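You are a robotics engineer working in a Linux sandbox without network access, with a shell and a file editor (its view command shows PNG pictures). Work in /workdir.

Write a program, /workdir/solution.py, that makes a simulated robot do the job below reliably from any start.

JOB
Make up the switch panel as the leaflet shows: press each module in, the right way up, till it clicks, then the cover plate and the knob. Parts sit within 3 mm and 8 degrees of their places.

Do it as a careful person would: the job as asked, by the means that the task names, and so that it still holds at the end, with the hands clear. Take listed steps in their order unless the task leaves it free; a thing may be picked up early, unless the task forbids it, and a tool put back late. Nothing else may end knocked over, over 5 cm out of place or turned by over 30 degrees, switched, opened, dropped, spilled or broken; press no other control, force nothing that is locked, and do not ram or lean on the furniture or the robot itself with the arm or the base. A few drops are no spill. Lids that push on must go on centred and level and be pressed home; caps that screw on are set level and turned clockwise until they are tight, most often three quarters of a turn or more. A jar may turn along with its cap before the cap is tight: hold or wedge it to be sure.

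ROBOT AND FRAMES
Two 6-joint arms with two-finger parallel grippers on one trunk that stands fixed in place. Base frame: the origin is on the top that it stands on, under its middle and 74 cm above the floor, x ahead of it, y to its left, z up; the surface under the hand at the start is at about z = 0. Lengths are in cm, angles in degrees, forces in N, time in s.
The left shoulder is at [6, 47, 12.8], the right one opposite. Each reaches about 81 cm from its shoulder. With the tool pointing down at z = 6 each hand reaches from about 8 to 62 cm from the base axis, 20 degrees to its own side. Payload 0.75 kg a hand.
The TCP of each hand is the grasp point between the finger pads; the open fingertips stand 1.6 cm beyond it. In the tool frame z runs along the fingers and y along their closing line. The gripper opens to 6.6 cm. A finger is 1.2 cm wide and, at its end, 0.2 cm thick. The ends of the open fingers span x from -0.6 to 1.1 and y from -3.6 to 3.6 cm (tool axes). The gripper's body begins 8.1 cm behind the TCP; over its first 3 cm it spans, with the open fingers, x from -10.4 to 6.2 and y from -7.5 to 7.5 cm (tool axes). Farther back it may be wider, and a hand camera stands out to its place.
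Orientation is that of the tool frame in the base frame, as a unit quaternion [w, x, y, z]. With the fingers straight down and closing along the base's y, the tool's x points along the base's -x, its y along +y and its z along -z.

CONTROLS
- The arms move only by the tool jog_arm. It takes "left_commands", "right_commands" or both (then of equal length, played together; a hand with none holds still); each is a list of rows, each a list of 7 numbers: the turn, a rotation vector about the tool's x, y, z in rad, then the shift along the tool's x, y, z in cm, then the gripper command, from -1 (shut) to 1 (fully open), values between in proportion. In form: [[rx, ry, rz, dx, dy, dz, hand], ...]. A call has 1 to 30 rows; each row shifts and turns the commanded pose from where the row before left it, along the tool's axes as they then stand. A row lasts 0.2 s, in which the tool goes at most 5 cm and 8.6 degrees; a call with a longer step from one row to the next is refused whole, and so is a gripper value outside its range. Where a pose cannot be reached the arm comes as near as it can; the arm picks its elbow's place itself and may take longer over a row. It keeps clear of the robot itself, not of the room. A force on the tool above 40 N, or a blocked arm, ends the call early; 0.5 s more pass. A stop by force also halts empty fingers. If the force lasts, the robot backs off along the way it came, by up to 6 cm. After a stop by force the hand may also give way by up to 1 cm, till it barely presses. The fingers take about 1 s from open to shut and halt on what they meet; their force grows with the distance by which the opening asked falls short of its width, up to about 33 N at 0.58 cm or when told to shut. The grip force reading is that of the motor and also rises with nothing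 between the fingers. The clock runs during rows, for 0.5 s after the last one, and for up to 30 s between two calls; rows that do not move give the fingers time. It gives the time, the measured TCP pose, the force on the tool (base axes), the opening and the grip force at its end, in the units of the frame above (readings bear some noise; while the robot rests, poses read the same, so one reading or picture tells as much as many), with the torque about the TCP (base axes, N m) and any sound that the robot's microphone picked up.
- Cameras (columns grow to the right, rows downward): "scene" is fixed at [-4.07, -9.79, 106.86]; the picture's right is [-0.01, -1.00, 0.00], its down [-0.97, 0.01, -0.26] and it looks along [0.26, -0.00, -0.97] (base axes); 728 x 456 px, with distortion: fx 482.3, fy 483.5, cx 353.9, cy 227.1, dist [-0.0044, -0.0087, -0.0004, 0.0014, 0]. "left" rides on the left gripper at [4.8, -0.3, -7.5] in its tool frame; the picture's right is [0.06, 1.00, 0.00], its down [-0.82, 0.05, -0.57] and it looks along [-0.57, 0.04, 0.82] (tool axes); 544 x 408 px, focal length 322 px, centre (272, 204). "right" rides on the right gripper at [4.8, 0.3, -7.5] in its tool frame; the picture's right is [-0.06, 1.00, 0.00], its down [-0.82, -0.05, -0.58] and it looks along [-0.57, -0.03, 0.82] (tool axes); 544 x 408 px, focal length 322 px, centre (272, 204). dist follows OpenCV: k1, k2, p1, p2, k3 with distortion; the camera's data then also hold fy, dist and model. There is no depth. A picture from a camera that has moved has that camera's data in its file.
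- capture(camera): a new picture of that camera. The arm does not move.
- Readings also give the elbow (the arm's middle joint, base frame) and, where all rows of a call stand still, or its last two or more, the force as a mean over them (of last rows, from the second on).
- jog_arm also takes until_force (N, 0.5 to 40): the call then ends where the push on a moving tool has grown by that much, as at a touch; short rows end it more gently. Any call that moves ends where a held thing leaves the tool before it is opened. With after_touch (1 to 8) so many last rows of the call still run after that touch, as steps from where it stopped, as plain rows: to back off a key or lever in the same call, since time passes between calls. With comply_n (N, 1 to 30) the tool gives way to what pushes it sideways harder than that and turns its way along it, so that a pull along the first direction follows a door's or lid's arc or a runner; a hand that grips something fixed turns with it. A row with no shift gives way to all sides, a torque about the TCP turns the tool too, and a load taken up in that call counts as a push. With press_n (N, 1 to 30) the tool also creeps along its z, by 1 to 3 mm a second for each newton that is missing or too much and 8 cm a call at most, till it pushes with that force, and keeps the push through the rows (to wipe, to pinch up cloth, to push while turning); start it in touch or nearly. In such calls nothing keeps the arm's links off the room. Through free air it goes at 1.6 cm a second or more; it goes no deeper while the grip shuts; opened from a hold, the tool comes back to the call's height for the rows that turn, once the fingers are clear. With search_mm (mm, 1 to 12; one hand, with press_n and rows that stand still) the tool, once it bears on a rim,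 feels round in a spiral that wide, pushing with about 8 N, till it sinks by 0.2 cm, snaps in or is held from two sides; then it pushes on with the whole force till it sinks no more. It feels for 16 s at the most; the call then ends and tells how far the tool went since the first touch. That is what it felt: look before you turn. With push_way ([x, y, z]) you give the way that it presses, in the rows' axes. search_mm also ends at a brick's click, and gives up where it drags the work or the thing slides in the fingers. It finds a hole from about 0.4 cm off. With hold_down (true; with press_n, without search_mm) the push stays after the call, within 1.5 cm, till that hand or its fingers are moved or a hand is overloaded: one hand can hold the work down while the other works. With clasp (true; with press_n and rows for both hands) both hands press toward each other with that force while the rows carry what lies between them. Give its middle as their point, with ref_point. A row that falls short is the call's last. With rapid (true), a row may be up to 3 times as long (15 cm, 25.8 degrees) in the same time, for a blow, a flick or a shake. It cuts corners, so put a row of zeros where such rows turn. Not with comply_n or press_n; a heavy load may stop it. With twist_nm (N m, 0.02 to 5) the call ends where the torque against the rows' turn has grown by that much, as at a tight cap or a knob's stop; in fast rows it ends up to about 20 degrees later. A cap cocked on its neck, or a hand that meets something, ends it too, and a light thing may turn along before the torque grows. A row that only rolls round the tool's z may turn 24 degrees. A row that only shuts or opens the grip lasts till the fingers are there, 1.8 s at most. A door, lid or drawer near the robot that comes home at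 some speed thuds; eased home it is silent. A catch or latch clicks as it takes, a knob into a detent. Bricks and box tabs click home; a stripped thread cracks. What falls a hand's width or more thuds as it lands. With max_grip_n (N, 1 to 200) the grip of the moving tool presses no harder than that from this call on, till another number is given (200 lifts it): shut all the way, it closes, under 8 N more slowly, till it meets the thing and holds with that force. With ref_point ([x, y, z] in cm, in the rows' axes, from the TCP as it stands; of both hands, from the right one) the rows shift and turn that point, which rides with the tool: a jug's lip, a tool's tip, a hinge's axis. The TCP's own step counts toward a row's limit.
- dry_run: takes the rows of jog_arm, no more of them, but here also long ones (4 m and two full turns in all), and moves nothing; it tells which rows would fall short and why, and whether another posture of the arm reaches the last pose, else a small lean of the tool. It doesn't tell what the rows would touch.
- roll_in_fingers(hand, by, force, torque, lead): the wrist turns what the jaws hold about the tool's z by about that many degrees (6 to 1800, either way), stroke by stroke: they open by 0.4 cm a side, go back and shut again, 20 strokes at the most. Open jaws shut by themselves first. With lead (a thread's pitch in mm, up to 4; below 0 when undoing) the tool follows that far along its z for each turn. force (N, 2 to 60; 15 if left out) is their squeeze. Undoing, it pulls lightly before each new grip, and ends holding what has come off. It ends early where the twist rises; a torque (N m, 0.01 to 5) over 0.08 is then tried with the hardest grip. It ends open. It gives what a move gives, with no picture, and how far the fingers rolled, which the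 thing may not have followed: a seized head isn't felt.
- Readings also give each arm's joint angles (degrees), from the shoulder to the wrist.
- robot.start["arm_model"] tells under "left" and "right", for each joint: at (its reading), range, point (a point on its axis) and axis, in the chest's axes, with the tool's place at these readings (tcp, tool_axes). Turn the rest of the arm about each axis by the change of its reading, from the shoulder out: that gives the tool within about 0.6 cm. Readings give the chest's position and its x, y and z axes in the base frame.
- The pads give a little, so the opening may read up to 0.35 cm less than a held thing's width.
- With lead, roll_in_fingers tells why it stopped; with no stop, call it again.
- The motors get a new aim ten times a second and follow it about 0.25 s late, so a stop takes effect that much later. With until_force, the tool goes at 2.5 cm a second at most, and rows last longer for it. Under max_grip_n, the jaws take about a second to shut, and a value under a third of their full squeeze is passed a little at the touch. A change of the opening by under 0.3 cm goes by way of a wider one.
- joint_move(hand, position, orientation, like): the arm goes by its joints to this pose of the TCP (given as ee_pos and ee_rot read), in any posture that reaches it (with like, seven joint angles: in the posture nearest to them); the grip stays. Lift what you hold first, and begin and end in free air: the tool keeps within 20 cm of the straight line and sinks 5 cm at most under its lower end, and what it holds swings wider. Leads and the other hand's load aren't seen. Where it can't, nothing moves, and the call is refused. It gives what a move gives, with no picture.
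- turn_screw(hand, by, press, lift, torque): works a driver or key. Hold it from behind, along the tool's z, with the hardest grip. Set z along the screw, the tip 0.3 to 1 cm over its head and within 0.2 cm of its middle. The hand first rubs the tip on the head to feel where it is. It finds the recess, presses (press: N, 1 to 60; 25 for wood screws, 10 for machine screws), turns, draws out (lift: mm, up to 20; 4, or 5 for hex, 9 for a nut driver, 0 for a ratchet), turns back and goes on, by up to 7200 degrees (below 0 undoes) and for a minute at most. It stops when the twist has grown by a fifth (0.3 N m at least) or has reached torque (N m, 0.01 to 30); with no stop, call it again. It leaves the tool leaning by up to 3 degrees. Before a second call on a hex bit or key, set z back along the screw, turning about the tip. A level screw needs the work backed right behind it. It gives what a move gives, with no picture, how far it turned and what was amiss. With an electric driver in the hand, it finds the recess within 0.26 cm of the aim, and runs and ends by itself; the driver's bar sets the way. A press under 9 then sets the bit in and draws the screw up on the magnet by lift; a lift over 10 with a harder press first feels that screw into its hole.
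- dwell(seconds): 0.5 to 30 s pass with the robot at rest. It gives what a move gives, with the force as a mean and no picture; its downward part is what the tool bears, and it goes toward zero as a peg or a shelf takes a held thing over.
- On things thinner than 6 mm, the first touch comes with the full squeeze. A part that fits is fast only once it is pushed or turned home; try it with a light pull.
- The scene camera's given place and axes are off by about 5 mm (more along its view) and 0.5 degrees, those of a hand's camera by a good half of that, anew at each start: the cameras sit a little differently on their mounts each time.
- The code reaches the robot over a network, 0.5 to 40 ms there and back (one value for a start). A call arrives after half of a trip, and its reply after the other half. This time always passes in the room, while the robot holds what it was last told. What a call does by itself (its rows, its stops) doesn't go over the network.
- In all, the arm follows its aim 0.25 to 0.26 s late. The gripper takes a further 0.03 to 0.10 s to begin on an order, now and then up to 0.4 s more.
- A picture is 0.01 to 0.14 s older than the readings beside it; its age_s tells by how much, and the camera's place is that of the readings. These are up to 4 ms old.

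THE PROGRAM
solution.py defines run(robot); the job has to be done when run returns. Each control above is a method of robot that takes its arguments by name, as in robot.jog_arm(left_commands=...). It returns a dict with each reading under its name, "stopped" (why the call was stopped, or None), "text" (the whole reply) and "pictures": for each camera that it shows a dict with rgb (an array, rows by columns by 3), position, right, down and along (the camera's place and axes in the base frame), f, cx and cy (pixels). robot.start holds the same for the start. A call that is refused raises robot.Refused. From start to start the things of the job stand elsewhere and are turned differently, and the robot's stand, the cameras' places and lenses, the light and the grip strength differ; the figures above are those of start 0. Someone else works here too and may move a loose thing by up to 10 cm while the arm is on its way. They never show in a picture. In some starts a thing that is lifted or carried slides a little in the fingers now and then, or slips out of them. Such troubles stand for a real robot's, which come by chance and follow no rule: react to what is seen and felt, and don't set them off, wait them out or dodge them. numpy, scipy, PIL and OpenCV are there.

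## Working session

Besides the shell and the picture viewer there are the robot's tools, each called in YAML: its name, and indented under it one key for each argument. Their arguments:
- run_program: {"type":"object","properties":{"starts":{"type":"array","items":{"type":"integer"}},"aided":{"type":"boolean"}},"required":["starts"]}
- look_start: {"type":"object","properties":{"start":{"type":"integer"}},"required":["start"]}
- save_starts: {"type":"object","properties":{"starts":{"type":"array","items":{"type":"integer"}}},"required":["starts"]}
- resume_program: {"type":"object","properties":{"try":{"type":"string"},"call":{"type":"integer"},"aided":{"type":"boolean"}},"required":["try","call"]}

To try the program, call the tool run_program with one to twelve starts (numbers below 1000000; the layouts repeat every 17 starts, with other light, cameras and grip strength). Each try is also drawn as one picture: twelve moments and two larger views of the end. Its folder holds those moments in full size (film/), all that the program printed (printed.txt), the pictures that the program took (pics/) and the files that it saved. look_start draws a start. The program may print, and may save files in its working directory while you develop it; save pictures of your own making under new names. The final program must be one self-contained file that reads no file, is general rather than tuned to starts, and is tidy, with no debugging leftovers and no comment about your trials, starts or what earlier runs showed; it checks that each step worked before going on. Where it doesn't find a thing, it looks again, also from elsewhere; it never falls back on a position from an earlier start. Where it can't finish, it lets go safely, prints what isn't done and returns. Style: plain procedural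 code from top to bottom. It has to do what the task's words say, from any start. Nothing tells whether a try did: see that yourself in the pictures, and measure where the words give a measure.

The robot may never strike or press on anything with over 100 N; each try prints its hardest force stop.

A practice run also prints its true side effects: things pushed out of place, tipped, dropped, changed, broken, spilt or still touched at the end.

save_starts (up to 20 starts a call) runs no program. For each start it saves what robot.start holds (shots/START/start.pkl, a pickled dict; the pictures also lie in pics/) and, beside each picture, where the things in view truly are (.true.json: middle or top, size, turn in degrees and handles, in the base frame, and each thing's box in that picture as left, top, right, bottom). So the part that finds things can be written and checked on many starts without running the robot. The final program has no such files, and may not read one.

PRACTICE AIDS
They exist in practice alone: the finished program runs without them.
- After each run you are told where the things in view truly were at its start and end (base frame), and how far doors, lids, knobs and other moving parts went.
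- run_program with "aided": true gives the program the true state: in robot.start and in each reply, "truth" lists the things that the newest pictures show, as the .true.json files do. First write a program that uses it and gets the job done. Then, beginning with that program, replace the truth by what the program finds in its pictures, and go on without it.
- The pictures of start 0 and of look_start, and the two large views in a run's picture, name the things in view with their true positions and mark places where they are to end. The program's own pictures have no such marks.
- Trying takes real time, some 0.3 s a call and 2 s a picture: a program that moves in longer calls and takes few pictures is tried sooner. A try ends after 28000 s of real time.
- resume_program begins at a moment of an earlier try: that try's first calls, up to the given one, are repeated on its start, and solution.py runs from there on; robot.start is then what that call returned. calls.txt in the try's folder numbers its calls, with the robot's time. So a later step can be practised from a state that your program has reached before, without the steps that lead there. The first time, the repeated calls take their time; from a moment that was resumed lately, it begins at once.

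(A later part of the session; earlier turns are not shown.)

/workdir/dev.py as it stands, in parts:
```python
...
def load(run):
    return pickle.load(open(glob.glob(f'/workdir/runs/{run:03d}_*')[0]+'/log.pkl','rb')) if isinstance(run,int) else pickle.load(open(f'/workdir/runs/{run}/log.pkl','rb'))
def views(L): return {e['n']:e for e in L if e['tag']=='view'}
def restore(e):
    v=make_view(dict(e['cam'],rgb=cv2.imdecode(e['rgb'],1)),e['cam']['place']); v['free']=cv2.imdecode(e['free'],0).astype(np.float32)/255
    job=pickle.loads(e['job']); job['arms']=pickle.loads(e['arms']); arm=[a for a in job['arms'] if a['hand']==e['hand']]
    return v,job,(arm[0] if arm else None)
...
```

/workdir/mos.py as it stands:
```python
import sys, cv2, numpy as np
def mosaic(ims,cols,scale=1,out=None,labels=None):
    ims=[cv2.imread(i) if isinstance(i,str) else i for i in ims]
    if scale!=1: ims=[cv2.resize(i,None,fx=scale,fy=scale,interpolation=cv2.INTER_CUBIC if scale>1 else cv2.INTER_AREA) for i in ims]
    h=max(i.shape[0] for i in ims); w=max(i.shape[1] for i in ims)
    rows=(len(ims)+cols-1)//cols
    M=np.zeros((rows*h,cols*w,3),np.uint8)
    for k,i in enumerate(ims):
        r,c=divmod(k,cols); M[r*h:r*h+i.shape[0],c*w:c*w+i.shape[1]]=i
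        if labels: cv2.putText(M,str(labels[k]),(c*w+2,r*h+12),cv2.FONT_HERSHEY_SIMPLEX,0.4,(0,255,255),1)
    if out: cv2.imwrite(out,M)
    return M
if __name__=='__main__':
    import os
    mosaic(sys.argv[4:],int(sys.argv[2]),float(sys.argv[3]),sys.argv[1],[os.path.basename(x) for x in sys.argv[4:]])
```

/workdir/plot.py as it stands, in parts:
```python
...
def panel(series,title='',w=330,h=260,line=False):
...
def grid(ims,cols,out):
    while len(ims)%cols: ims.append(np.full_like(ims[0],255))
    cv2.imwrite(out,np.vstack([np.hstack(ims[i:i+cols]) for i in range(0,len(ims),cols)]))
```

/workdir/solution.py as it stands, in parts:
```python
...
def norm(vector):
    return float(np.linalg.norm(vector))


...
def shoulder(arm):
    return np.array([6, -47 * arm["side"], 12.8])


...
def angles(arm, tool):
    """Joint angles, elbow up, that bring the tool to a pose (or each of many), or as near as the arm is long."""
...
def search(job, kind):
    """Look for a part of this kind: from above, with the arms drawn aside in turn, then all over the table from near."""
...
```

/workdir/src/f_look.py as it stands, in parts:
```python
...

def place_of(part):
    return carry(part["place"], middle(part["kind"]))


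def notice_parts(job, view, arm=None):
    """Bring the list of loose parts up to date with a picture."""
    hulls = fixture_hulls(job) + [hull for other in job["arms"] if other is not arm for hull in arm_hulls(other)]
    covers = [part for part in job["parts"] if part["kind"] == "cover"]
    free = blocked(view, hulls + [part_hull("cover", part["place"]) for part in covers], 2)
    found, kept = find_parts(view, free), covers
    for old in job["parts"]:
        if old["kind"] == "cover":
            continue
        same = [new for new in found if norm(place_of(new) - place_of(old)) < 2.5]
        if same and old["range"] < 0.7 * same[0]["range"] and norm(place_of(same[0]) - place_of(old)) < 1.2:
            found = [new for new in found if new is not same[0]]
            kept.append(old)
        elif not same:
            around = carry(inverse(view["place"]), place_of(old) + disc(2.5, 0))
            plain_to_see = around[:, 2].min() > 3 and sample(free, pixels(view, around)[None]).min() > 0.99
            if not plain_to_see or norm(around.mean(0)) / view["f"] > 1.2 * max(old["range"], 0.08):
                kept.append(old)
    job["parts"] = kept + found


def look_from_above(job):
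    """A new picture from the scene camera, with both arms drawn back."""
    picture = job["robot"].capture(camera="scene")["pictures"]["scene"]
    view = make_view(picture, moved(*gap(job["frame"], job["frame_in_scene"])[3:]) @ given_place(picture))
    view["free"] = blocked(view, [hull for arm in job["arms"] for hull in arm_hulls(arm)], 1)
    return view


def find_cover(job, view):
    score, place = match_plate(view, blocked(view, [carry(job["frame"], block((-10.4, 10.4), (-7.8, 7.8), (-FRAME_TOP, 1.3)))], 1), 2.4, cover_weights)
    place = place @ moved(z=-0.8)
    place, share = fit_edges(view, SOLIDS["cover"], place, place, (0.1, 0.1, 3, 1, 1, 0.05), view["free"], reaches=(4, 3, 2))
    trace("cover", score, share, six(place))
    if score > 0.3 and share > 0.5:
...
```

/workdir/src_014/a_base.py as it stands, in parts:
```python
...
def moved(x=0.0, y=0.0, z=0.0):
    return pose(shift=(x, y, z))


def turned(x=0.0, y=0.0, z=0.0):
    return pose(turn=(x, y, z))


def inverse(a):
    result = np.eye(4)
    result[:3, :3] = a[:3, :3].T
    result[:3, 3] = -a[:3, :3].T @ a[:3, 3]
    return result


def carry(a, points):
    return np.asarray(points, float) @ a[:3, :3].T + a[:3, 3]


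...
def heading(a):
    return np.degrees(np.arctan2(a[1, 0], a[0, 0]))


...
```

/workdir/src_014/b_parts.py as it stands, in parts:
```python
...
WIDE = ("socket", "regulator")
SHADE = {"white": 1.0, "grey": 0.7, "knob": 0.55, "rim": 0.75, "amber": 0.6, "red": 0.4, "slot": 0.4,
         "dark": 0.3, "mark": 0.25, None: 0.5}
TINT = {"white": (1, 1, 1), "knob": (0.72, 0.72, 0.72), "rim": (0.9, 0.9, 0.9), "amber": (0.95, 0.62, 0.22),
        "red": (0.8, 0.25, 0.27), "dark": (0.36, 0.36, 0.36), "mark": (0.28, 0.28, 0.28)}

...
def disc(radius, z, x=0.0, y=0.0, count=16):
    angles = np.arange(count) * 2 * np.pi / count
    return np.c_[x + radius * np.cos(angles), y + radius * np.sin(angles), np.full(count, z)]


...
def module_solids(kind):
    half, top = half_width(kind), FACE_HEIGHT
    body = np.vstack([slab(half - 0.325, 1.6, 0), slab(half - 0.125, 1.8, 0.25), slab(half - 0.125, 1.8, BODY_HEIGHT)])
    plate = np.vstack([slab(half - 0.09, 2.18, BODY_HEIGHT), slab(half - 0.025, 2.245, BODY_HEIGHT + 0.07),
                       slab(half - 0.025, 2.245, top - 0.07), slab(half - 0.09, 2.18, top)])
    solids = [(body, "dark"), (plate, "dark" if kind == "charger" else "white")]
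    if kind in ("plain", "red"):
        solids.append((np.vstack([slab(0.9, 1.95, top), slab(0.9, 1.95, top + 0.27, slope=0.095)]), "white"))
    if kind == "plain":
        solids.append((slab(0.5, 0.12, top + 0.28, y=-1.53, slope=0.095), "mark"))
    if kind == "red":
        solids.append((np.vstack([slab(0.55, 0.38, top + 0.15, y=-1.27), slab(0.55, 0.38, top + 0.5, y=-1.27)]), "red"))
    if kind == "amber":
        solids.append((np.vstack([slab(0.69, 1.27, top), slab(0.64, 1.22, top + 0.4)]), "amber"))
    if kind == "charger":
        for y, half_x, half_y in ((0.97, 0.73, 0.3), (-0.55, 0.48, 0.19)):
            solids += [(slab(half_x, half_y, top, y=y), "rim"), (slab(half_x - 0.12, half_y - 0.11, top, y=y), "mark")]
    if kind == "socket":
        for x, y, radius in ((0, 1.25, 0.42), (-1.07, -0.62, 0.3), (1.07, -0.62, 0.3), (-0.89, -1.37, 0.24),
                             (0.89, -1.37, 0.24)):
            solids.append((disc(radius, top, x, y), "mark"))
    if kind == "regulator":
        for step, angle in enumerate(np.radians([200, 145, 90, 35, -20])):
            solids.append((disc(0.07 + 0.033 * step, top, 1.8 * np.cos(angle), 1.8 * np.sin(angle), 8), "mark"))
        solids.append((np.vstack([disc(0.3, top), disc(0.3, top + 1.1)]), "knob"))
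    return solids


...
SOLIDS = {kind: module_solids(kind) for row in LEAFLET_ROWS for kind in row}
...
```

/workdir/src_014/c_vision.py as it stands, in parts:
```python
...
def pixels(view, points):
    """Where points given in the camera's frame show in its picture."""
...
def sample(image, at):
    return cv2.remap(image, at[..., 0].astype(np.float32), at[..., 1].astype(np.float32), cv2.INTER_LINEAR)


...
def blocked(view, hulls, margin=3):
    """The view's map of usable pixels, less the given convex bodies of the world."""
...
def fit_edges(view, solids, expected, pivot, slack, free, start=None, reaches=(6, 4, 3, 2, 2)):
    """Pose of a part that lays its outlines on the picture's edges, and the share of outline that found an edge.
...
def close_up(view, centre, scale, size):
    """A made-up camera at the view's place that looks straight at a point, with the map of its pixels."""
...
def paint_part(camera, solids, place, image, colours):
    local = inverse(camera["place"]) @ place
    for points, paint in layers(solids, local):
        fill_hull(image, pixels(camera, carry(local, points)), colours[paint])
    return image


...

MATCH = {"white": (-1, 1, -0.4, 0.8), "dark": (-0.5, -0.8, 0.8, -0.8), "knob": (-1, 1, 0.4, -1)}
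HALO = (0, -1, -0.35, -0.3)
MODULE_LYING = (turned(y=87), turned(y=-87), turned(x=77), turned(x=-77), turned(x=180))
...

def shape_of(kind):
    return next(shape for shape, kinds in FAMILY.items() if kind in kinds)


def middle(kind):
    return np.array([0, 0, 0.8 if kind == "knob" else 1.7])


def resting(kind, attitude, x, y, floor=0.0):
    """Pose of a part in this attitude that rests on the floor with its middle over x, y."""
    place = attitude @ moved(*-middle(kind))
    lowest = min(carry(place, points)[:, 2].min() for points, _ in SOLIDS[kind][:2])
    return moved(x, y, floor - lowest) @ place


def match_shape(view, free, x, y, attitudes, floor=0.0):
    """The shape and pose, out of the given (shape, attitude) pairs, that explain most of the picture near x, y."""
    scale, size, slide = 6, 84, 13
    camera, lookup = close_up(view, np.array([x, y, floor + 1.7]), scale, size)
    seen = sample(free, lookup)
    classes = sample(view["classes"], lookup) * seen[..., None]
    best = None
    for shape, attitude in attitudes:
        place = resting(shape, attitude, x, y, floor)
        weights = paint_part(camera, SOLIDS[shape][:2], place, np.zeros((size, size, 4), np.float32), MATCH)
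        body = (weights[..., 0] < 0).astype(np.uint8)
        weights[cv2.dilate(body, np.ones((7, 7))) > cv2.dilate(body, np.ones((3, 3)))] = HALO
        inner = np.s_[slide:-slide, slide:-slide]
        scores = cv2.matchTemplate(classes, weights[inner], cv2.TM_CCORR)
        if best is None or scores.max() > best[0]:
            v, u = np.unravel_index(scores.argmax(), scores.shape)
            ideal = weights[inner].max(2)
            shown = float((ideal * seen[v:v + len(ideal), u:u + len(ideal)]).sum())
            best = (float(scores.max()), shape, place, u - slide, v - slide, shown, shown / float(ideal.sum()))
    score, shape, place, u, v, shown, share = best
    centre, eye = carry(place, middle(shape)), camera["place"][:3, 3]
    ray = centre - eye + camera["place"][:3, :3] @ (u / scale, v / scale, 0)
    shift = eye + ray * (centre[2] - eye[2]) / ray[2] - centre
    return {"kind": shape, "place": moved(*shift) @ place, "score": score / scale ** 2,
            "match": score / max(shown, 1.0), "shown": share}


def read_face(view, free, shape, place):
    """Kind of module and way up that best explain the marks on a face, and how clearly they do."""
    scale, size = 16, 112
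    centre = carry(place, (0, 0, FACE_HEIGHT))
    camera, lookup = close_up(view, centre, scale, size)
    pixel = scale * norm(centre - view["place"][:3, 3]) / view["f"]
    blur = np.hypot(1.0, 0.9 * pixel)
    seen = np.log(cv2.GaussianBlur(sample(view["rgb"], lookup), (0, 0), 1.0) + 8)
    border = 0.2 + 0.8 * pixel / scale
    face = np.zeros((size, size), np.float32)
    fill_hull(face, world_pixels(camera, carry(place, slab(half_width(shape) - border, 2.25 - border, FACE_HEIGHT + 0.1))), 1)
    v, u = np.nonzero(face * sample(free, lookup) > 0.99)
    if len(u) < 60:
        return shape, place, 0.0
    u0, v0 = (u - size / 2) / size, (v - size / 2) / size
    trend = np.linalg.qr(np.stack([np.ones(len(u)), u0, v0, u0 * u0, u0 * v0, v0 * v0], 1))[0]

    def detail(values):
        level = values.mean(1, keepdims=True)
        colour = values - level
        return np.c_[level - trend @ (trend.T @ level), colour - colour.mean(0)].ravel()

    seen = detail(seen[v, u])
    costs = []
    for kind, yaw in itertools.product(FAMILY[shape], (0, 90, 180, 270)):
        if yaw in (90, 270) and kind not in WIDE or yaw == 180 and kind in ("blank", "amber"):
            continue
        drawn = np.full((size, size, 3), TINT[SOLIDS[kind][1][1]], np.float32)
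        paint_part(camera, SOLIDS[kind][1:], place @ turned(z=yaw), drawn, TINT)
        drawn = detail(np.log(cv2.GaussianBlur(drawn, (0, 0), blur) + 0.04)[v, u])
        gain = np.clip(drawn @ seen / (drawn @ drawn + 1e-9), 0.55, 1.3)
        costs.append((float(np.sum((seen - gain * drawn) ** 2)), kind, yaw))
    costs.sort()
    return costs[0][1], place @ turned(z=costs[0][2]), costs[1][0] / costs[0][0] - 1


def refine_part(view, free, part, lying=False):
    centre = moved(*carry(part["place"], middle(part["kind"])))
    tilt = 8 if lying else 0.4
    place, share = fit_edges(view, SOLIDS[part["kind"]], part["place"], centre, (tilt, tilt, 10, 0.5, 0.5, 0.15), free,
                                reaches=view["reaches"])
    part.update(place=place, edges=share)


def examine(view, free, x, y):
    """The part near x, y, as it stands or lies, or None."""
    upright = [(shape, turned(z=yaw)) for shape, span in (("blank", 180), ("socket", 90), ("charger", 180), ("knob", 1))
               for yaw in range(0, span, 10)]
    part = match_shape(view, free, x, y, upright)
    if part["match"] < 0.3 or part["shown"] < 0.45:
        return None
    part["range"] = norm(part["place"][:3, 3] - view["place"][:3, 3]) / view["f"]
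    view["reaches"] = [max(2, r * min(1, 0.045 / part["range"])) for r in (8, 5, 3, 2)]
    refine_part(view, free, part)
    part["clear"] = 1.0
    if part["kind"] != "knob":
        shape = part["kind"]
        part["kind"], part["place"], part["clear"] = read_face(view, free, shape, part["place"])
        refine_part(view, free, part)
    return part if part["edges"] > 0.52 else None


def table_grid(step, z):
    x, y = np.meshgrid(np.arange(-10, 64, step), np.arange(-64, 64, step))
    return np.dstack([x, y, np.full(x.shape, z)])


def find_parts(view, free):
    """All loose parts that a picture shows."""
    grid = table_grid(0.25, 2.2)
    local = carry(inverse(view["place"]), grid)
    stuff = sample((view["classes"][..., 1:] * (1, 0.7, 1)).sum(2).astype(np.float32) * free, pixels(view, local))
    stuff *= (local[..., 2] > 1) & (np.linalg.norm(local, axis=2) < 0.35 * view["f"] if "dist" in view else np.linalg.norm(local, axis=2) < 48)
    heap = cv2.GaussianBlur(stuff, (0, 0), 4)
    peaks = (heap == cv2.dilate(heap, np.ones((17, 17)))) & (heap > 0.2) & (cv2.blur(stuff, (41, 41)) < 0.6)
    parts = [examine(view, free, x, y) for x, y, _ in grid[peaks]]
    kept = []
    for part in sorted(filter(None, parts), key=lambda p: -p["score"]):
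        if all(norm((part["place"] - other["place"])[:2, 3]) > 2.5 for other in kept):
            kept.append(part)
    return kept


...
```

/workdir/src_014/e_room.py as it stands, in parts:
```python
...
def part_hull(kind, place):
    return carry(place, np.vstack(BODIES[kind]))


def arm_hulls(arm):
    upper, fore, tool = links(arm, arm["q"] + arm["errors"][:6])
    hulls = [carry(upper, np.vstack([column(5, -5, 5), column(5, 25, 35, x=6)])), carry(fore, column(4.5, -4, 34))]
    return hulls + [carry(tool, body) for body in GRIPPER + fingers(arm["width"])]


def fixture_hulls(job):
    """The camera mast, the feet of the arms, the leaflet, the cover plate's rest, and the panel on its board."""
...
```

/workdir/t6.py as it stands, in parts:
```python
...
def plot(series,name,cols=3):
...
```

```bash
cd /workdir && sed -n '/^def run/,$p' runs/015_start11/solution.py | tail -32 | cut -c1-220; cat > t34.py <<'E'
from dev import *
import re,collections
D=pickle.load(open('runs/015_start11/dry.pkl','rb')); arm={'side':1}; R=collections.defaultdict(dict)
for swing,path,text in D:
    m=re.search(r"\(row (\d+): (.*?); short by ([\d.]+)",text)
    t=path[0]; q=angles(arm,t); rad=t[:3,3]-shoulder(arm); rad[2]=0; rad/=norm(rad)
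    key=(swing,round(t[2,3],1),round(np.degrees(np.arcsin(t[:3,2]@rad))),round(np.degrees(np.arcsin(t[:3,2]@np.cross((0,0,1),rad)))))
    if m:
        k=int(m.group(1))-1; r=norm((path[k][:3,3]-shoulder(arm))[:2])+min(float(m.group(3)),0.8)
        R[key][round(q[5])]=f"{r:4.1f}{'' if 'body' in m.group(2) else '*'}"
    else: R[key][round(q[5])]='none'
for key in sorted(R):
    if key[0] in (70,) : print(key,' '.join(f"{k}:{v}" for k,v in sorted(R[key].items())))
E
python3 t34.py
```

```text
def run(robot):
    job = begin(robot)
    for step in list_steps(job):
        trace("STEP", step["kind"])
        if not do_step(job, step):
            print("Not done:", step["kind"])
            break
        if "slot" in step:
            step["slot"]["home"] = True
        job["cover_home"] |= step["kind"] == "cover"
    for arm in job["arms"]:
        park(job, arm)

import pickle
def trace(*a): pass
def run(robot):
    rng=np.random.default_rng(1); out=[]
    arm=make_arm(robot,"right"); reset_aim(arm)
    for swing in (-25,30,70,125):
        base=pose((0,0,swing),shoulder(arm)*(1,1,0)); goal=base@pose((0,180,0),(30,0,22))
        follow(arm,sweep(arm,true_tool(arm),goal)); reset_aim(arm); here=links(arm,arm["aim"])[2]
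        for k in range(170):
            roll=rng.uniform(-150,150); tilt=rng.choice([0,8,16,24,32,45]); b=np.radians(rng.uniform(0,360)); z=rng.choice([3,3,6.5,13.5])
            rot=turned(tilt*np.cos(b),tilt*np.sin(b),0)@turned(y=180)@turned(z=roll)
            path=[base@moved(32,0,z)@rot]+[base@moved(r,0,z)@rot for r in np.arange(27,5,-0.8)]
            rows=[];last=here
            for p in path:
                s=six(inverse(last)@p); rows.append([*np.radians(s[:3]).tolist(),*s[3:].tolist(),1.0]); last=p
            try: r=robot.dry_run(right_commands=rows); out.append((swing,path,r["text"]))
            except robot.Refused as e: out.append((swing,path,"REF "+str(e)))
    pickle.dump(out,open("dry.pkl","wb")); print(out[0][2][:700])
(70, np.float64(3.0), -34, 25) -21:11.8
(70, np.float64(3.0), -33, -27) 132:13.9
(70, np.float64(3.0), -32, -3) 146:13.0
(70, np.float64(3.0), -27, -32) 165:15.8*
(70, np.float64(3.0), -24, 20) -106:15.0
(70, np.float64(3.0), -23, -6) -145:13.8
(70, np.float64(3.0), -23, 7) -55:13.9
(70, np.float64(3.0), -23, 36) -12:13.0
(70, np.float64(3.0), -22, 9) -146:14.7
(70, np.float64(3.0), -19, -15) -91:14.8
(70, np.float64(3.0), -19, 25) 84:15.7
(70, np.float64(3.0), -18, -26) -103:14.6
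(70, np.float64(3.0), -17, -16) -29:14.8
(70, np.float64(3.0), -15, -5) -138:15.0
(70, np.float64(3.0), -15, 4) 75:15.3 103:15.7
(70, np.float64(3.0), -14, -28) 144:15.5
(70, np.float64(3.0), -14, -7) -36:15.0
(70, np.float64(3.0), -12, 10) 120:15.0
(70, np.float64(3.0), -11, -21) -82:15.7
(70, np.float64(3.0), -11, -12) -131:15.4
(70, np.float64(3.0), -10, 12) -147:16.2
(70, np.float64(3.0), -10, 43) 48:15.8
(70, np.float64(3.0), -8, 1) 5:13.3
(70, np.float64(3.0), -7, -44) -39:15.8
(70, np.float64(3.0), -7, -14) -93:16.1
(70, np.float64(3.0), -7, -5) 41:15.8
(70, np.float64(3.0), -7, -3) -115:16.2 124:15.7
(70, np.float64(3.0), -7, 4) 43:16.5
(70, np.float64(3.0), -6, 5) 133:15.5
(70, np.float64(3.0), -6, 31) -106:16.9
(70, np.float64(3.0), -5, 23) -46:13.7
(70, np.float64(3.0), -3, 7) -125:17.0
(70, np.float64(3.0), -1, 8) -86:17.3
(70, np.float64(3.0), -1, 32) -33:13.4
(70, np.float64(3.0), 0, 0) -144:16.6 -101:16.5 -86:17.3 -81:17.3 -79:17.4 -54:16.5 -49:16.5 -23:15.0 -9:13.7 -4:13.4 0:13.4 47:17.2 48:17.2 67:16.9 76:16.6 88:16.6 138:16.3
(70, np.float64(3.0), 0, 8) -61:16.3 10:15.0
(70, np.float64(3.0), 0, 16) -105:17.3
(70, np.float64(3.0), 1, -24) 81:16.6
(70, np.float64(3.0), 2, 8) 70:17.0
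(70, np.float64(3.0), 2, 16) 89:17.4
(70, np.float64(3.0), 3, -8) -113:17.3
(70, np.float64(3.0), 3, -7) 87:16.6
(70, np.float64(3.0), 3, 8) 51:17.4
(70, np.float64(3.0), 4, -7) -112:17.4
(70, np.float64(3.0), 5, -15) 173:25.4*
(70, np.float64(3.0), 5, -7) 55:17.4
(70, np.float64(3.0), 5, 15) -83:17.4
(70, np.float64(3.0), 5, 23) -18:14.8
(70, np.float64(3.0), 6, -15) -112:17.3 86:17.1
(70, np.float64(3.0), 6, -5) 89:17.4
(70, np.float64(3.0), 8, -3) -113:17.7
(70, np.float64(3.0), 8, 2) -30:15.8
(70, np.float64(3.0), 11, 43) 17:19.7
(70, np.float64(3.0), 12, -29) 131:19.4
(70, np.float64(3.0), 13, 29) -17:16.6
(70, np.float64(3.0), 14, -19) -170:32.8*
(70, np.float64(3.0), 14, 7) 70:19.8
(70, np.float64(3.0), 16, -2) 8:17.4
(70, np.float64(3.0), 16, 1) -11:17.1
(70, np.float64(3.0), 17, 16) -79:18.1
(70, np.float64(3.0), 17, 27) 5:19.8
(70, np.float64(3.0), 23, 21) -165:21.9
(70, np.float64(3.0), 24, -36) 4:20.6
(70, np.float64(3.0), 24, -3) 118:20.9
(70, np.float64(3.0), 24, -1) -64:20.9
(70, np.float64(3.0), 24, 0) 13:19.0
(70, np.float64(3.0), 24, 3) 5:18.9
(70, np.float64(3.0), 26, -17) 78:19.3
(70, np.float64(3.0), 29, -31) -49:21.1
(70, np.float64(3.0), 32, 3) 59:22.5
(70, np.float64(3.0), 37, -22) 3:22.2
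(70, np.float64(3.0), 45, 2) -120:32.8*
(70, np.float64(6.5), -40, -18) -135:13.4
(70, np.float64(6.5), -23, -36) 124:14.2
(70, np.float64(6.5), -20, -38) 52:13.4
(70, np.float64(6.5), -15, 27) 11:14.2
(70, np.float64(6.5), -14, -8) 33:13.8
(70, np.float64(6.5), -10, -12) 160:14.0
(70, np.float64(6.5), -8, -23) 96:14.9
(70, np.float64(6.5), -8, -13) 37:13.7
(70, np.float64(6.5), -8, 2) 85:15.3
(70, np.float64(6.5), -4, 24) -153:15.8
(70, np.float64(6.5), -2, -8) -121:15.0
(70, np.float64(6.5), -1, 32) -136:16.2
(70, np.float64(6.5), 0, 0) -43:15.0 -27:14.0 111:15.5
(70, np.float64(6.5), 0, 8) 27:15.3
(70, np.float64(6.5), 2, -16) 106:15.8
(70, np.float64(6.5), 2, 16) 53:16.1
(70, np.float64(6.5), 3, -16) 20:12.3
(70, np.float64(6.5), 3, -7) -66:15.8
(70, np.float64(6.5), 3, 8) 9:14.1
(70, np.float64(6.5), 4, -45) 0:16.6
(70, np.float64(6.5), 4, -7) 108:15.8
(70, np.float64(6.5), 4, 7) 106:15.5
(70, np.float64(6.5), 5, -6) 100:16.1
(70, np.float64(6.5), 6, 44) 55:17.4
(70, np.float64(6.5), 7, 3) 66:16.5
(70, np.float64(6.5), 8, -2) 139:15.8
(70, np.float64(6.5), 9, -13) 136:16.5
(70, np.float64(6.5), 10, -12) 24:12.6
(70, np.float64(6.5), 11, -11) -113:16.3
(70, np.float64(6.5), 13, 10) 26:16.6
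(70, np.float64(6.5), 13, 20) 105:15.7
(70, np.float64(6.5), 15, 4) -13:13.0
(70, np.float64(6.5), 16, 4) -59:16.6
(70, np.float64(6.5), 19, 39) 166:32.8*
(70, np.float64(6.5), 23, -21) -79:17.8
(70, np.float64(6.5), 23, 5) 1:15.6
(70, np.float64(6.5), 24, -4) 28:14.8
(70, np.float64(6.5), 39, 19) -74:18.8 -58:18.5
(70, np.float64(13.5), -31, -6) -77: 7.0
(70, np.float64(13.5), -27, 16) -68: 6.7
(70, np.float64(13.5), -26, 17) -50: 6.6
(70, np.float64(13.5), -26, 34) 43: 7.0
(70, np.float64(13.5), -25, 19) -15: 6.5
(70, np.float64(13.5), -23, 7) 125: 6.2
(70, np.float64(13.5), -13, 9) -151: 7.0
(70, np.float64(13.5), -8, 0) 72: 7.0
(70, np.float64(13.5), -7, -14) -90: 9.2
(70, np.float64(13.5), -7, -4) -38: 7.6
(70, np.float64(13.5), -7, 14) -88: 7.4
(70, np.float64(13.5), -5, -23) -37: 9.0
(70, np.float64(13.5), -4, -7) -24: 7.5
(70, np.float64(13.5), -4, 7) 83: 8.6
(70, np.float64(13.5), -4, 45) 42: 9.4
(70, np.float64(13.5), -3, 7) 4: 6.5
(70, np.float64(13.5), 0, 0) -144: 7.0 -106: 8.6 -71: 8.6 -54: 8.5 -48: 8.4 -31: 7.5 57: 8.5 87: 8.6 106: 8.6 122: 8.3
(70, np.float64(13.5), 1, 8) 105: 8.3
(70, np.float64(13.5), 2, -24) 55: 9.4
(70, np.float64(13.5), 8, 14) 5: 8.1
(70, np.float64(13.5), 11, 43) -17: 8.9
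(70, np.float64(13.5), 12, -29) -13:10.0
(70, np.float64(13.5), 12, 10) 43: 9.4
(70, np.float64(13.5), 13, 9) 33: 9.1
(70, np.float64(13.5), 24, -3) -9: 8.6*
(70, np.float64(13.5), 25, 35) 67:12.5
(70, np.float64(13.5), 26, -17) 21: 9.9
(70, np.float64(13.5), 39, 19) 41:15.4
```

```bash
cd /workdir && cat > t35.py <<'E'
from dev import *
import plot,re
from scipy.optimize import differential_evolution
D=pickle.load(open('runs/015_start11/dry.pkl','rb')); arm={'side':1}; T=[];SW=[]
for swing,path,text in D:
    m=re.search(r"\(row (\d+): the arm would meet the robot's body; short by ([\d.]+)",text)
    if m and int(m.group(1))>2 and path[0][2,3]<10:
        k=int(m.group(1))-1; d=(path[k-1]-path[k])[:3,3]/0.8; t=moved(*d*min(float(m.group(2)),0.8))@path[k]
        if angles(arm,t)[2]<156 and swing<100: T.append(t); SW.append(swing)
T=np.array(T); SW=np.array(SW); print(len(T))
Q=angles(arm,T); tilt=np.degrees(np.arccos(-T[:,2,2])); rad=T[:,:3,3]-shoulder(arm); rad[:,2]=0; r=np.linalg.norm(rad,axis=1); rad/=r[:,None]; out=np.degrees(np.arcsin((T[:,:3,2]*rad).sum(1)))
def f(p):
    R,H,x1,y1,z1,r1,x2,y2,z2,r2,x3,y3,z3,r3=p
    pts=np.array([(x,s*y,z) for s in(-1,1) for x,y,z in ((x1,y1,z1),(x2,y2,z2),(x3,y3,z3))]); rr=np.array([r1,r2,r3]*2)
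    P=np.einsum('nij,kj->nki',T[:,:3,:3],pts)+T[:,None,:3,3]
    a=np.hypot(P[...,0]-6,P[...,1]+47)-R; b=P[...,2]-H
    return (np.hypot(np.maximum(a,0),np.maximum(b,0))+np.minimum(np.maximum(a,b),0)-rr).min(1)
for seed in range(2):
    res=differential_evolution(lambda p:np.mean(np.log1p((f(p)/0.3)**2)),[(5,13),(3,14),(-1,1),(2,6),(-2,2),(0,5),(-2,2),(2,8),(-9,-2),(0,6),(-4,7),(0,8),(-14,-5),(0,7)],seed=seed,maxiter=300,popsize=12,tol=1e-4)
    print(res.x,res.fun); e=f(res.x); print(np.percentile(e,[1,5,25,50,75,95,99]))
plot.grid([plot.panel([(Q[:,5],e)],'e vs roll',line=False),plot.panel([(out,e)],'e vs outward',line=False),plot.panel([(Q[:,0],e)],'e vs swing',line=False)],3,'v/a.png')
E
python3 t35.py
```

```text
284
[12.82  9.12  0.08  3.22  0.47  0.    0.05  3.45 -3.88  1.26 -0.23  3.   -8.75  3.34] 0.8848955266290336
[-1.39 -0.94 -0.32 -0.02  0.27  0.65  1.  ]
[12.9   8.53  0.05  3.18  0.34  0.    0.05  3.39 -3.06  1.07 -0.21  3.29 -7.9   3.01] 0.8839127439423758
[-1.37 -0.92 -0.34 -0.02  0.24  0.64  1.04]
```

View /workdir/v/a.png

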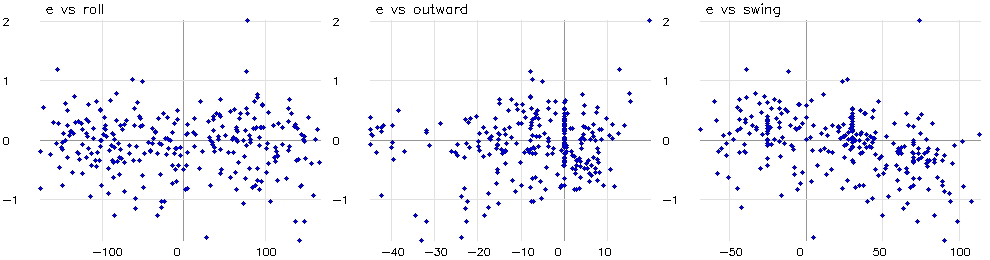

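```bash
cd /workdir && python3 - <<'E'
import pickle,re
D=pickle.load(open('runs/015_start11/dry.pkl','rb'))
seen=set()
for s,p,t in D:
    k=re.sub(r'[-\d.]+','#',t)[:150]
    if k not in seen and len(seen)<5: seen.add(k); print(t[:520]); print('--')
print(sum('short' not in t for s,p,t in D),[t for s,p,t in D if 'short' not in t][:1])
E
```

```text
right hand would fall short: row 28, 29 (row 28: the arm would meet the robot's body; short by 0.4 cm and 0.0 degrees; no clear posture reaches the last pose from here)
--
right hand would fall short: row 16, 17, 18, 19, 20, 21, 22, 23, 24, 25, 26, 27, 28, 29 (row 16: the arm would meet the robot's body; short by 1.0 cm and 0.0 degrees; no clear posture reaches the last pose from here)
--
right hand would fall short: row 14, 15, 16, 17, 18, 19, 20, 21, 22, 23, 24, 25, 26, 27, 28, 29 (row 14: the arm would meet the robot's body; short by 0.9 cm and 0.0 degrees; no clear posture reaches the last pose from here)
--
right hand would fall short: row 23, 24, 25, 26, 27, 28, 29 (row 23: the arm would meet the robot's body; short by 0.7 cm and 0.0 degrees; no clear posture reaches the last pose from here; it does with the tool turned by [15.0, -20.0, 17.0] degrees about the base axes)
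--
right hand would fall short: row 21, 22, 23, 24, 25, 26, 27, 28, 29 (row 21: the arm would meet the robot's body; short by 0.5 cm and 0.0 degrees; no clear posture reaches the last pose from here)
--
3 ['every row is in reach']
```

```bash
cd /workdir && cat > t36.py <<'E'
exec(open('dev.py').read())
import collections
def trace(*a): pass
NAME={'plain':'plain','red-l':'red','blank':'blank','fan r':'regulator','black':'charger','amber':'amber','socke':'socket','grey ':'knob'}
C=collections.Counter(); bad=[]; t0=time.time(); nv=0
for run in sys.argv[1:]:
    L=load(run)
    for e in L:
        if e['tag']!='view' or not e['job']: continue
        v,job,arm=restore(e)
        if 'leaflet' not in job or not e['truth'] or arm and (arm['held'] or len(arm['sightings'])<5): continue
        if arm and norm((v['place']-job['frame'])[:2,3])<13 and e['n']>45: continue
        hulls=fixture_hulls(job)+[h for o in job['arms'] if o is not arm for h in arm_hulls(o)]
        cov=[t for t in e['truth'] if 'cover' in t['name']]
        free=blocked(v,hulls+[part_hull('cover',p['place']) for p in job['parts'] if p['kind']=='cover'],2)
        found=find_parts(v,free); nv+=1; used=set()
        for t in e['truth']:
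            if t['name'][:5] not in NAME or t['centre'][2]>3: continue
            c=np.array(t['centre']); d=norm(c-v['place'][:3,3]); loc=carry(inverse(v['place']),c+disc(2.0,0))
            vis=loc[:,2].min()>3 and sample(free,pixels(v,loc)[None]).min()>0.99
            band='scene' if not arm else 'near' if d<16 else 'mid' if d<27 else 'far'
            m=[p for p in found if norm(place_of(p)-c)<2.8]; kind=NAME[t['name'][:5]]
            if m:
                p=min(m,key=lambda p:norm(place_of(p)-c)); used.add(id(p)); sym={'knob':1,'blank':180,'amber':180}.get(kind,360)
                r='lying' if p['place'][2,2]<0.9 and t['tilt']<20 else 'kind' if p['kind']!=kind else 'yaw' if kind!='knob' and abs((heading(p['place'])-t['yaw']+sym/2)%sym-sym/2)>15 else 'ok'
            else: r='miss'
            if vis or r not in('miss','ok'): 
                C[band,r if vis else 'part-'+r]+=1
                if r!='ok' and band in('near','mid'): bad.append(f"{run}:{e['n']} {band} {kind} {r} {vis} "+(f"{p['kind']} e{p['edges']:.2f} m{p['match']:.2f} c{p['clear']:.2f}" if m else ''))
        for p in found:
            if id(p) not in used: C['scene' if not arm else 'hand','ghost']+=1; bad.append(f"{run}:{e['n']} ghost {p['kind']} {p['place'][:2,3]} e{p['edges']:.2f} m{p['match']:.2f} d{p['range']*v['f']:.0f}")
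print(nv,'views %.2f s each'%((time.time()-t0)/nv)); 
for b in ('near','mid','far','scene','hand'): print(b,{k[1]:n for k,n in C.items() if k[0]==b})
print('\n'.join(bad[:int(__import__('os').environ.get('N',25))]))
E
python3 t36.py 014_start{4,7,8,9,10,11} 011_start{0,3}
```

```text
379 views 0.72 s each
near {'ok': 85, 'part-kind': 2}
mid {'ok': 167, 'part-kind': 15, 'miss': 13, 'kind': 3, 'part-yaw': 2}
far {'ok': 139, 'part-kind': 16, 'miss': 45, 'kind': 3}
scene {'part-kind': 7, 'ok': 381, 'ghost': 35, 'kind': 13, 'miss': 1}
hand {'ghost': 11}
014_start4:24 ghost plain [ 29.31 -25.88] e0.54 m0.38 d44
014_start4:42 ghost regulator [ 42.81 -25.06] e0.58 m0.50 d119
014_start4:42 ghost regulator [ 43.68 -41.31] e0.57 m0.46 d122
014_start4:42 ghost blank [ 44.52 -35.78] e0.55 m0.66 d121
014_start4:42 ghost blank [ 44.18 -29.66] e0.52 m0.66 d120
014_start4:77 mid charger kind False knob e0.56 m0.57 c1.00
014_start4:141 mid plain kind False blank e0.82 m0.78 c0.00
014_start4:342 mid charger miss True 
014_start4:346 ghost knob [18.14 65.62] e0.53 m0.51 d54
014_start4:555 ghost blank [ 38.41 -41.6 ] e0.62 m0.59 d19
014_start7:40 ghost regulator [ 30.58 -28.52] e0.62 m0.48 d116
014_start7:40 ghost regulator [ 29.2  -44.49] e0.61 m0.44 d121
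014_start7:40 ghost regulator [ 39.78 -45.49] e0.53 m0.41 d125
014_start7:40 ghost blank [ 41.47 -38.95] e0.62 m0.58 d123
014_start7:213 mid socket kind False plain e0.71 m0.80 c0.01
014_start7:333 near red kind False regulator e0.71 m0.93 c0.01
014_start7:355 mid red kind True blank e1.00 m0.95 c0.37
014_start8:23 ghost blank [ 23.44 -27.22] e0.56 m0.45 d33
014_start8:42 ghost regulator [ 23.81 -28.11] e0.55 m0.53 d119
014_start8:42 ghost socket [ 31.38 -43.61] e0.53 m0.51 d126
014_start8:42 ghost regulator [ 25.01 -44.  ] e0.61 m0.49 d124
014_start8:42 ghost regulator [-8.36 -5.65] e0.56 m0.56 d109
014_start8:45 mid knob miss True 
014_start8:47 mid knob miss True 
014_start8:78 ghost knob [-15.53  22.37] e0.58 m0.63 d48
```

```bash
cd /workdir && python3 - <<'E'
p='src/b_parts.py'; s=open(p).read()
s=s.replace('(plate, "dark" if kind == "charger" else "white")','(plate, "black" if kind == "charger" else "white")')
s=s.replace('"dark": 0.3, "mark": 0.25, None: 0.5}','"dark": 0.3, "black": 0.3, "mark": 0.25, None: 0.5}')
s=s.replace('"dark": (0.36, 0.36, 0.36)','"black": (0.36, 0.36, 0.36)')
open(p,'w').write(s)
p='src/c_vision.py'; s=open(p).read()
a=s.index('MATCH = {'); b=s.index('def shape_of')
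s=s[:a]+'''MATCH = {"white": (-1, 1, -0.2, 0.8), "dark": (-0.5, -0.3, 0.8, -0.8), "black": (-0.8, 0.4, 0.9, -0.8),
         "knob": (-1, 1, 0.6, -1)}
HALO = (0, -1, -0.35, -0.3)
FAMILY = {"blank": ("blank", "plain", "red", "amber"), "socket": WIDE, "charger": ("charger",), "knob": ("knob",)}
SIDES = {shape: (turned(y=87), turned(y=-87), turned(x=77), turned(x=-77)) for shape in FAMILY} | {"knob": (turned(y=90),)}


'''+s[b:]
a=s.index('def match_shape'); b=s.index('def read_face')
s=s[:a]+'''def upright(place):
    return place[2, 2] > 0.9


def attitudes(shape, lying):
    """The turns in which a shape looks different, as it stands or else as it lies on a side or on its face."""
    span = {"knob": 1, "socket": 90}.get(shape, 180)
    if not lying:
        return [turned(z=yaw) for yaw in range(0, span, 10)]
    over = [turned(z=yaw) @ turned(x=180) for yaw in range(0, span, 10) if shape != "knob"]
    sides = SIDES[shape][::4 if shape == "socket" else 2]
    return over + [turned(z=yaw) @ side for side in sides for yaw in range(0, 180 if shape == "knob" else 360, 10)]


def match_shape(view, free, spot, shape, turns):
    """The pose of a shape, resting near a spot in one of the given turns, that explains most of the picture."""
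    scale, size, slide = 6, 84, 13
    camera, lookup = close_up(view, spot + (0, 0, 1.7), scale, size)
    seen = sample(free, lookup)
    classes = sample(view["classes"], lookup) * seen[..., None]
    best = None
    for turn in turns:
        place = resting(shape, turn, *spot)
        weights = paint_part(camera, SOLIDS[shape][:2], place, np.zeros((size, size, 4), np.float32), MATCH)
        body = (weights[..., 0] < 0).astype(np.uint8)
        weights[cv2.dilate(body, np.ones((7, 7))) > cv2.dilate(body, np.ones((3, 3)))] = HALO
        inner = np.s_[slide:-slide, slide:-slide]
        scores = cv2.matchTemplate(classes, weights[inner], cv2.TM_CCORR)
        if best is None or scores.max() > best[0]:
            v, u = np.unravel_index(scores.argmax(), scores.shape)
            ideal = weights[inner].max(2)
            shown = float((ideal * seen[v:v + len(ideal), u:u + len(ideal)]).sum())
            best = (float(scores.max()), place, u - slide, v - slide, shown, shown / float(ideal.sum()))
    score, place, u, v, shown, share = best
    centre, eye = carry(place, middle(shape)), camera["place"][:3, 3]
    ray = centre - eye + camera["place"][:3, :3] @ (u / scale, v / scale, 0)
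    shift = eye + ray * (centre[2] - eye[2]) / ray[2] - centre
    return {"kind": shape, "place": moved(*shift) @ place, "score": score / scale ** 2,
            "match": score / max(shown, 1.0), "shown": share}


'''+s[b:]
s=s.replace('''    if len(u) < 60:
        return shape, place, 0.0''','''    if len(u) < 60 or camera["place"][:3, 2] @ place[:3, 2] > -0.3:
        return shape, place, 0.0''')
s=s.replace('np.clip(drawn @ seen / (drawn @ drawn + 1e-9), 0.55, 1.3)','np.clip(drawn @ seen / (drawn @ drawn + 1e-9), GMIN, 1.3)')
s=s.replace('HALO = (0','GMIN = float(__import__("os").environ.get("G", 0.35))\nHALO = (0')
a=s.index('def refine_part'); b=s.index('def table_grid')
s=s[:a]+'''def place_of(part):
    return carry(part["place"], middle(part["kind"]))


def refine_part(view, free, part):
    """Fit a roughly placed part to the picture's edges and read which kind it is.

    Its blur tells how little the picture is to be trusted: the size of a pixel there, or more if the face isn't clear.
    """
    pixel = norm(place_of(part) - view["place"][:3, 3]) / view["f"]
    reaches = [max(2, reach * min(1, 0.045 / pixel)) for reach in (8, 5, 3, 2)]
    tilt, clear = 0.4 if upright(part["place"]) else 6, 1.0
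    for again in (False, True):
        if again and part["kind"] != "knob":
            part["kind"], part["place"], clear = read_face(view, free, shape_of(part["kind"]), part["place"])
        part["place"], part["edges"] = fit_edges(view, SOLIDS[part["kind"]], part["place"], moved(*place_of(part)),
                                                 (tilt, tilt, 10, 0.5, 0.5, 0.15), free, reaches=reaches)
    part["blur"] = pixel * (1 if part["shown"] > 0.97 and clear > 0.05 else 4)
    part["merit"] = part["score"] * part["edges"] ** 2 * (1 if upright(part["place"]) else 0.8)
    return part


def examine(view, free, spot):
    """The part near a spot, as it stands or lies, or None."""
    best = None
    for lying in (False, True):
        rough = [match_shape(view, free, spot, shape, attitudes(shape, lying)) for shape in FAMILY]
        rough = [part for part in rough if part["match"] > 0.3 and part["shown"] > 0.45]
        for part in rough:
            if part["score"] > 0.65 * max(other["score"] for other in rough):
                best = max(best or refine_part(view, free, part), refine_part(view, free, part) if best else part,
                           key=lambda option: option["merit"])
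        if best and best["edges"] > 0.85 and best["match"] > 0.6:
            break
    return best if best and best["edges"] > 0.6 else None


'''+s[b:]
s=s.replace('''        for part in rough:
            if part["score"] > 0.65 * max(other["score"] for other in rough):
                best = max(best or refine_part(view, free, part), refine_part(view, free, part) if best else part,
                           key=lambda option: option["merit"])
''','''        found += [refine_part(view, free, part) for part in rough if part["score"] > 0.65 * max(p["score"] for p in rough)]
        best = max(found, key=lambda part: part["merit"], default=None)
''').replace('''or None."""
    best = None
    for lying''','''or None."""
    found = []
    for lying''')
s=s.replace('parts = [examine(view, free, x, y) for x, y, _ in grid[peaks]]','parts = [examine(view, free, spot * (1, 1, 0)) for spot in grid[peaks]]')
s=s.replace('key=lambda p: -p["score"]):\n        if all(norm((part["place"] - other["place"])[:2, 3]) > 2.5 for other in kept):','key=lambda p: -p["merit"]):\n        if all(norm(place_of(part) - place_of(other)) > 2.2 for other in kept):')
open(p,'w').write(s)
p='src/f_look.py'; s=open(p).read()
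s=s.replace('''def place_of(part):
    return carry(part["place"], middle(part["kind"]))


''','')
open(p,'w').write(s)
s=open('t36.py').read()
s=s.replace("        cov=[t for","        if not arm and not job['cover_home']: find_cover(job,v); hulls=fixture_hulls(job)+[h for o in job['arms'] for h in arm_hulls(o)]\n        cov=[t for")
s=s.replace("c{p['clear']:.2f}","b{p['blur']:.2f}").replace("d{p['range']*v['f']:.0f}","b{p['blur']:.2f} up{p['place'][2,2]:.1f}").replace("if r!='ok' and band in('near','mid')","if r!='ok' and vis and band in('near','mid')")
open('t36.py','w').write(s)
E
(G=0.35 python3 t36.py 014_start{4,7,8,9} > o1.txt &  G=0.35 python3 t36.py 014_start{10,11} 011_start{0,3} > o2.txt; wait); cat o1.txt o2.txt
```

```text
181 views 2.79 s each
near {'ok': 37, 'part-kind': 1, 'part-lying': 1}
mid {'part-lying': 9, 'ok': 88, 'part-kind': 8, 'miss': 1, 'kind': 1, 'lying': 1}
far {'part-kind': 18, 'ok': 90, 'part-lying': 7, 'miss': 19}
scene {'part-kind': 7, 'ok': 218, 'lying': 16, 'kind': 10, 'miss': 1, 'ghost': 6, 'part-lying': 2}
hand {'ghost': 12}
014_start4:222 ghost blank [48.58  9.15] e0.78 m0.84 b0.65 up0.1
014_start4:259 ghost knob [45.17 27.61] e0.75 m0.71 b0.43 up-0.1
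014_start4:346 ghost blank [16.63 67.59] e0.63 m0.74 b0.67 up0.0
014_start4:555 ghost blank [ 38.4  -41.59] e0.62 m0.62 b0.22 up1.0
014_start7:355 ghost knob [33.36  8.33] e0.64 m0.94 b0.62 up0.0
014_start7:453 ghost knob [ 13.83 -26.02] e0.71 m0.77 b0.52 up0.0
014_start8:21 ghost blank [ 22.18 -28.64] e0.71 m0.67 b0.52 up1.0
014_start8:21 ghost knob [38.45 -3.95] e0.80 m0.72 b0.47 up0.0
014_start8:42 ghost blank [-3.86 -9.21] e0.67 m0.55 b0.86 up0.2
014_start8:45 mid knob miss True 
014_start8:47 mid red kind True plain e0.85 m0.58 b0.32
014_start8:47 mid knob lying True knob e0.66 m0.30 b0.06
014_start8:47 ghost socket [-16.77  -1.86] e0.69 m0.52 b0.60 up-1.0
014_start8:153 ghost blank [-3.81 -9.07] e0.64 m0.55 b0.86 up0.1
014_start8:156 ghost regulator [-8.36 -5.69] e0.63 m0.57 b0.85 up1.0
014_start8:159 ghost socket [-8.38 -5.79] e0.62 m0.58 b0.85 up1.0
014_start8:159 ghost blank [-3.86 -9.31] e0.64 m0.55 b0.86 up0.1
014_start9:20 ghost blank [ 31.13 -24.51] e0.63 m0.40 b0.52 up1.0
014_start9:40 ghost plain [ -5.75 -66.07] e0.68 m0.41 b1.05 up1.0
014_start9:119 ghost regulator [-13.56  35.93] e0.68 m0.71 b0.57 up0.0
014_start9:360 ghost knob [  5.98 -16.77] e0.90 m0.64 b0.14 up1.0
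198 views 2.24 s each
near {'ok': 48, 'part-kind': 2, 'part-lying': 3}
mid {'part-kind': 9, 'ok': 87, 'miss': 3, 'part-lying': 6, 'lying': 1, 'kind': 1}
far {'part-kind': 9, 'ok': 50, 'miss': 24, 'kind': 4, 'part-lying': 5}
scene {'ok': 131, 'lying': 18, 'ghost': 8, 'miss': 1}
hand {'ghost': 12}
014_start10:24 ghost knob [50.79 11.44] e0.86 m0.57 b0.57 up1.0
014_start10:38 ghost knob [30.55 16.42] e0.71 m0.44 b0.53 up-0.0
014_start10:40 ghost blank [ 34.33 -30.95] e0.68 m0.70 b0.46 up0.2
014_start10:42 ghost regulator [ -5.42 -59.61] e0.62 m0.48 b0.79 up1.0
014_start10:45 mid socket miss True 
014_start10:47 mid socket miss True 
014_start10:76 mid knob miss True 
014_start10:343 ghost blank [59.02 67.79] e0.61 m0.81 b0.65 up0.1
014_start10:399 ghost knob [ 1.74 16.78] e0.84 m0.83 b0.39 up0.1
014_start11:22 ghost blank [ 36.27 -12.86] e0.68 m0.39 b0.11 up1.0
014_start11:145 ghost charger [ -2.8  -57.76] e0.71 m0.56 b0.93 up0.0
014_start11:486 ghost charger [ -2.08 -60.19] e0.83 m0.54 b0.94 up0.0
014_start11:558 ghost blank [ 40.59 -10.43] e0.68 m0.48 b0.23 up1.0
011_start0:24 ghost blank [ 37.19 -20.77] e0.76 m0.54 b0.54 up1.0
011_start0:40 ghost socket [ 41.65 -18.9 ] e0.65 m0.65 b0.56 up1.0
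011_start0:40 ghost blank [ 36.18 -21.62] e0.73 m0.55 b0.53 up1.0
011_start0:42 ghost plain [ -4.7  -65.39] e0.71 m0.40 b0.98 up1.0
011_start0:47 mid knob lying True knob e0.79 m0.31 b0.07
011_start0:159 ghost plain [ -4.96 -65.33] e0.70 m0.38 b0.98 up1.0
011_start0:299 ghost plain [ -4.65 -65.18] e0.71 m0.36 b0.98 up1.0
011_start3:42 ghost charger [-5.12 60.35] e0.82 m0.85 b1.09 up0.0
011_start3:46 ghost plain [36.82 16.22] e0.63 m0.66 b0.40 up0.0
011_start3:77 mid charger kind True blank e0.72 m0.54 b0.07
011_start3:244 ghost charger [-5.2  60.59] e0.88 m0.83 b1.10 up0.0
011_start3:580 ghost blank [ 35.73 -17.68] e0.70 m0.66 b0.23 up1.0
```

```bash
cd /workdir && cat > t37.py <<'E'
exec(open('dev.py').read())
ims=[]
for spec in sys.argv[1:]:
    run,n,name=spec.split(':'); e=views(load(run))[int(n)]; v,job,arm=restore(e)
    c=min((np.array(t['centre']) for t in e['truth'] if name in t['name']),key=lambda c:norm(c-v['place'][:3,3]))
    cam,lk=close_up(v,c,26,260); a=sample(v['rgb'],lk).astype(np.uint8); b=(np.clip(sample(v['classes'],lk)@np.array([[0,0.5,0],[1,1,1],[0,0,1],[1,0.5,0]]),0,1)*255*(0.5+0.5*sample(v['free'],lk))[...,None]).astype(np.uint8)
    ims.append(np.vstack([a,b])[...,::-1])
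    for shape in FAMILY:
        p=match_shape(v,v['free'],c*(1,1,0),shape,attitudes(shape,False)); m=p['match']; p=refine_part(v,v['free'],p); print(spec[-12:],shape,p['kind'],'s%.1f m%.2f e%.2f sh%.2f'%(p['score'],m,p['edges'],p['shown'])) if m>0.25 else 0
cv2.imwrite('v/a.png',np.hstack(ims))
E
python3 t37.py 014_start8:45:knob 014_start10:45:socket 014_start10:76:knob 011_start3:77:charger 011_start0:47:knob 014_start8:47:red
```

```text
art8:45:knob knob knob s1.6 m0.26 e0.81 sh1.00
10:45:socket blank blank s6.3 m0.66 e0.62 sh0.69
10:45:socket socket socket s6.6 m0.68 e0.80 sh0.40
10:45:socket charger charger s2.5 m0.28 e0.23 sh0.69
10:45:socket knob knob s4.2 m0.72 e0.18 sh0.98
3:77:charger blank blank s7.2 m0.53 e0.72 sh1.00
3:77:charger charger charger s4.1 m0.35 e0.96 sh1.00
3:77:charger knob knob s3.5 m0.59 e0.44 sh1.00
art0:47:knob knob knob s1.7 m0.28 e0.90 sh1.00
tart8:47:red blank red s8.0 m0.55 e0.90 sh1.00
tart8:47:red socket regulator s6.2 m0.31 e0.47 sh1.00
tart8:47:red charger charger s7.2 m0.53 e0.57 sh1.00
tart8:47:red knob knob s2.8 m0.47 e0.39 sh1.00
```

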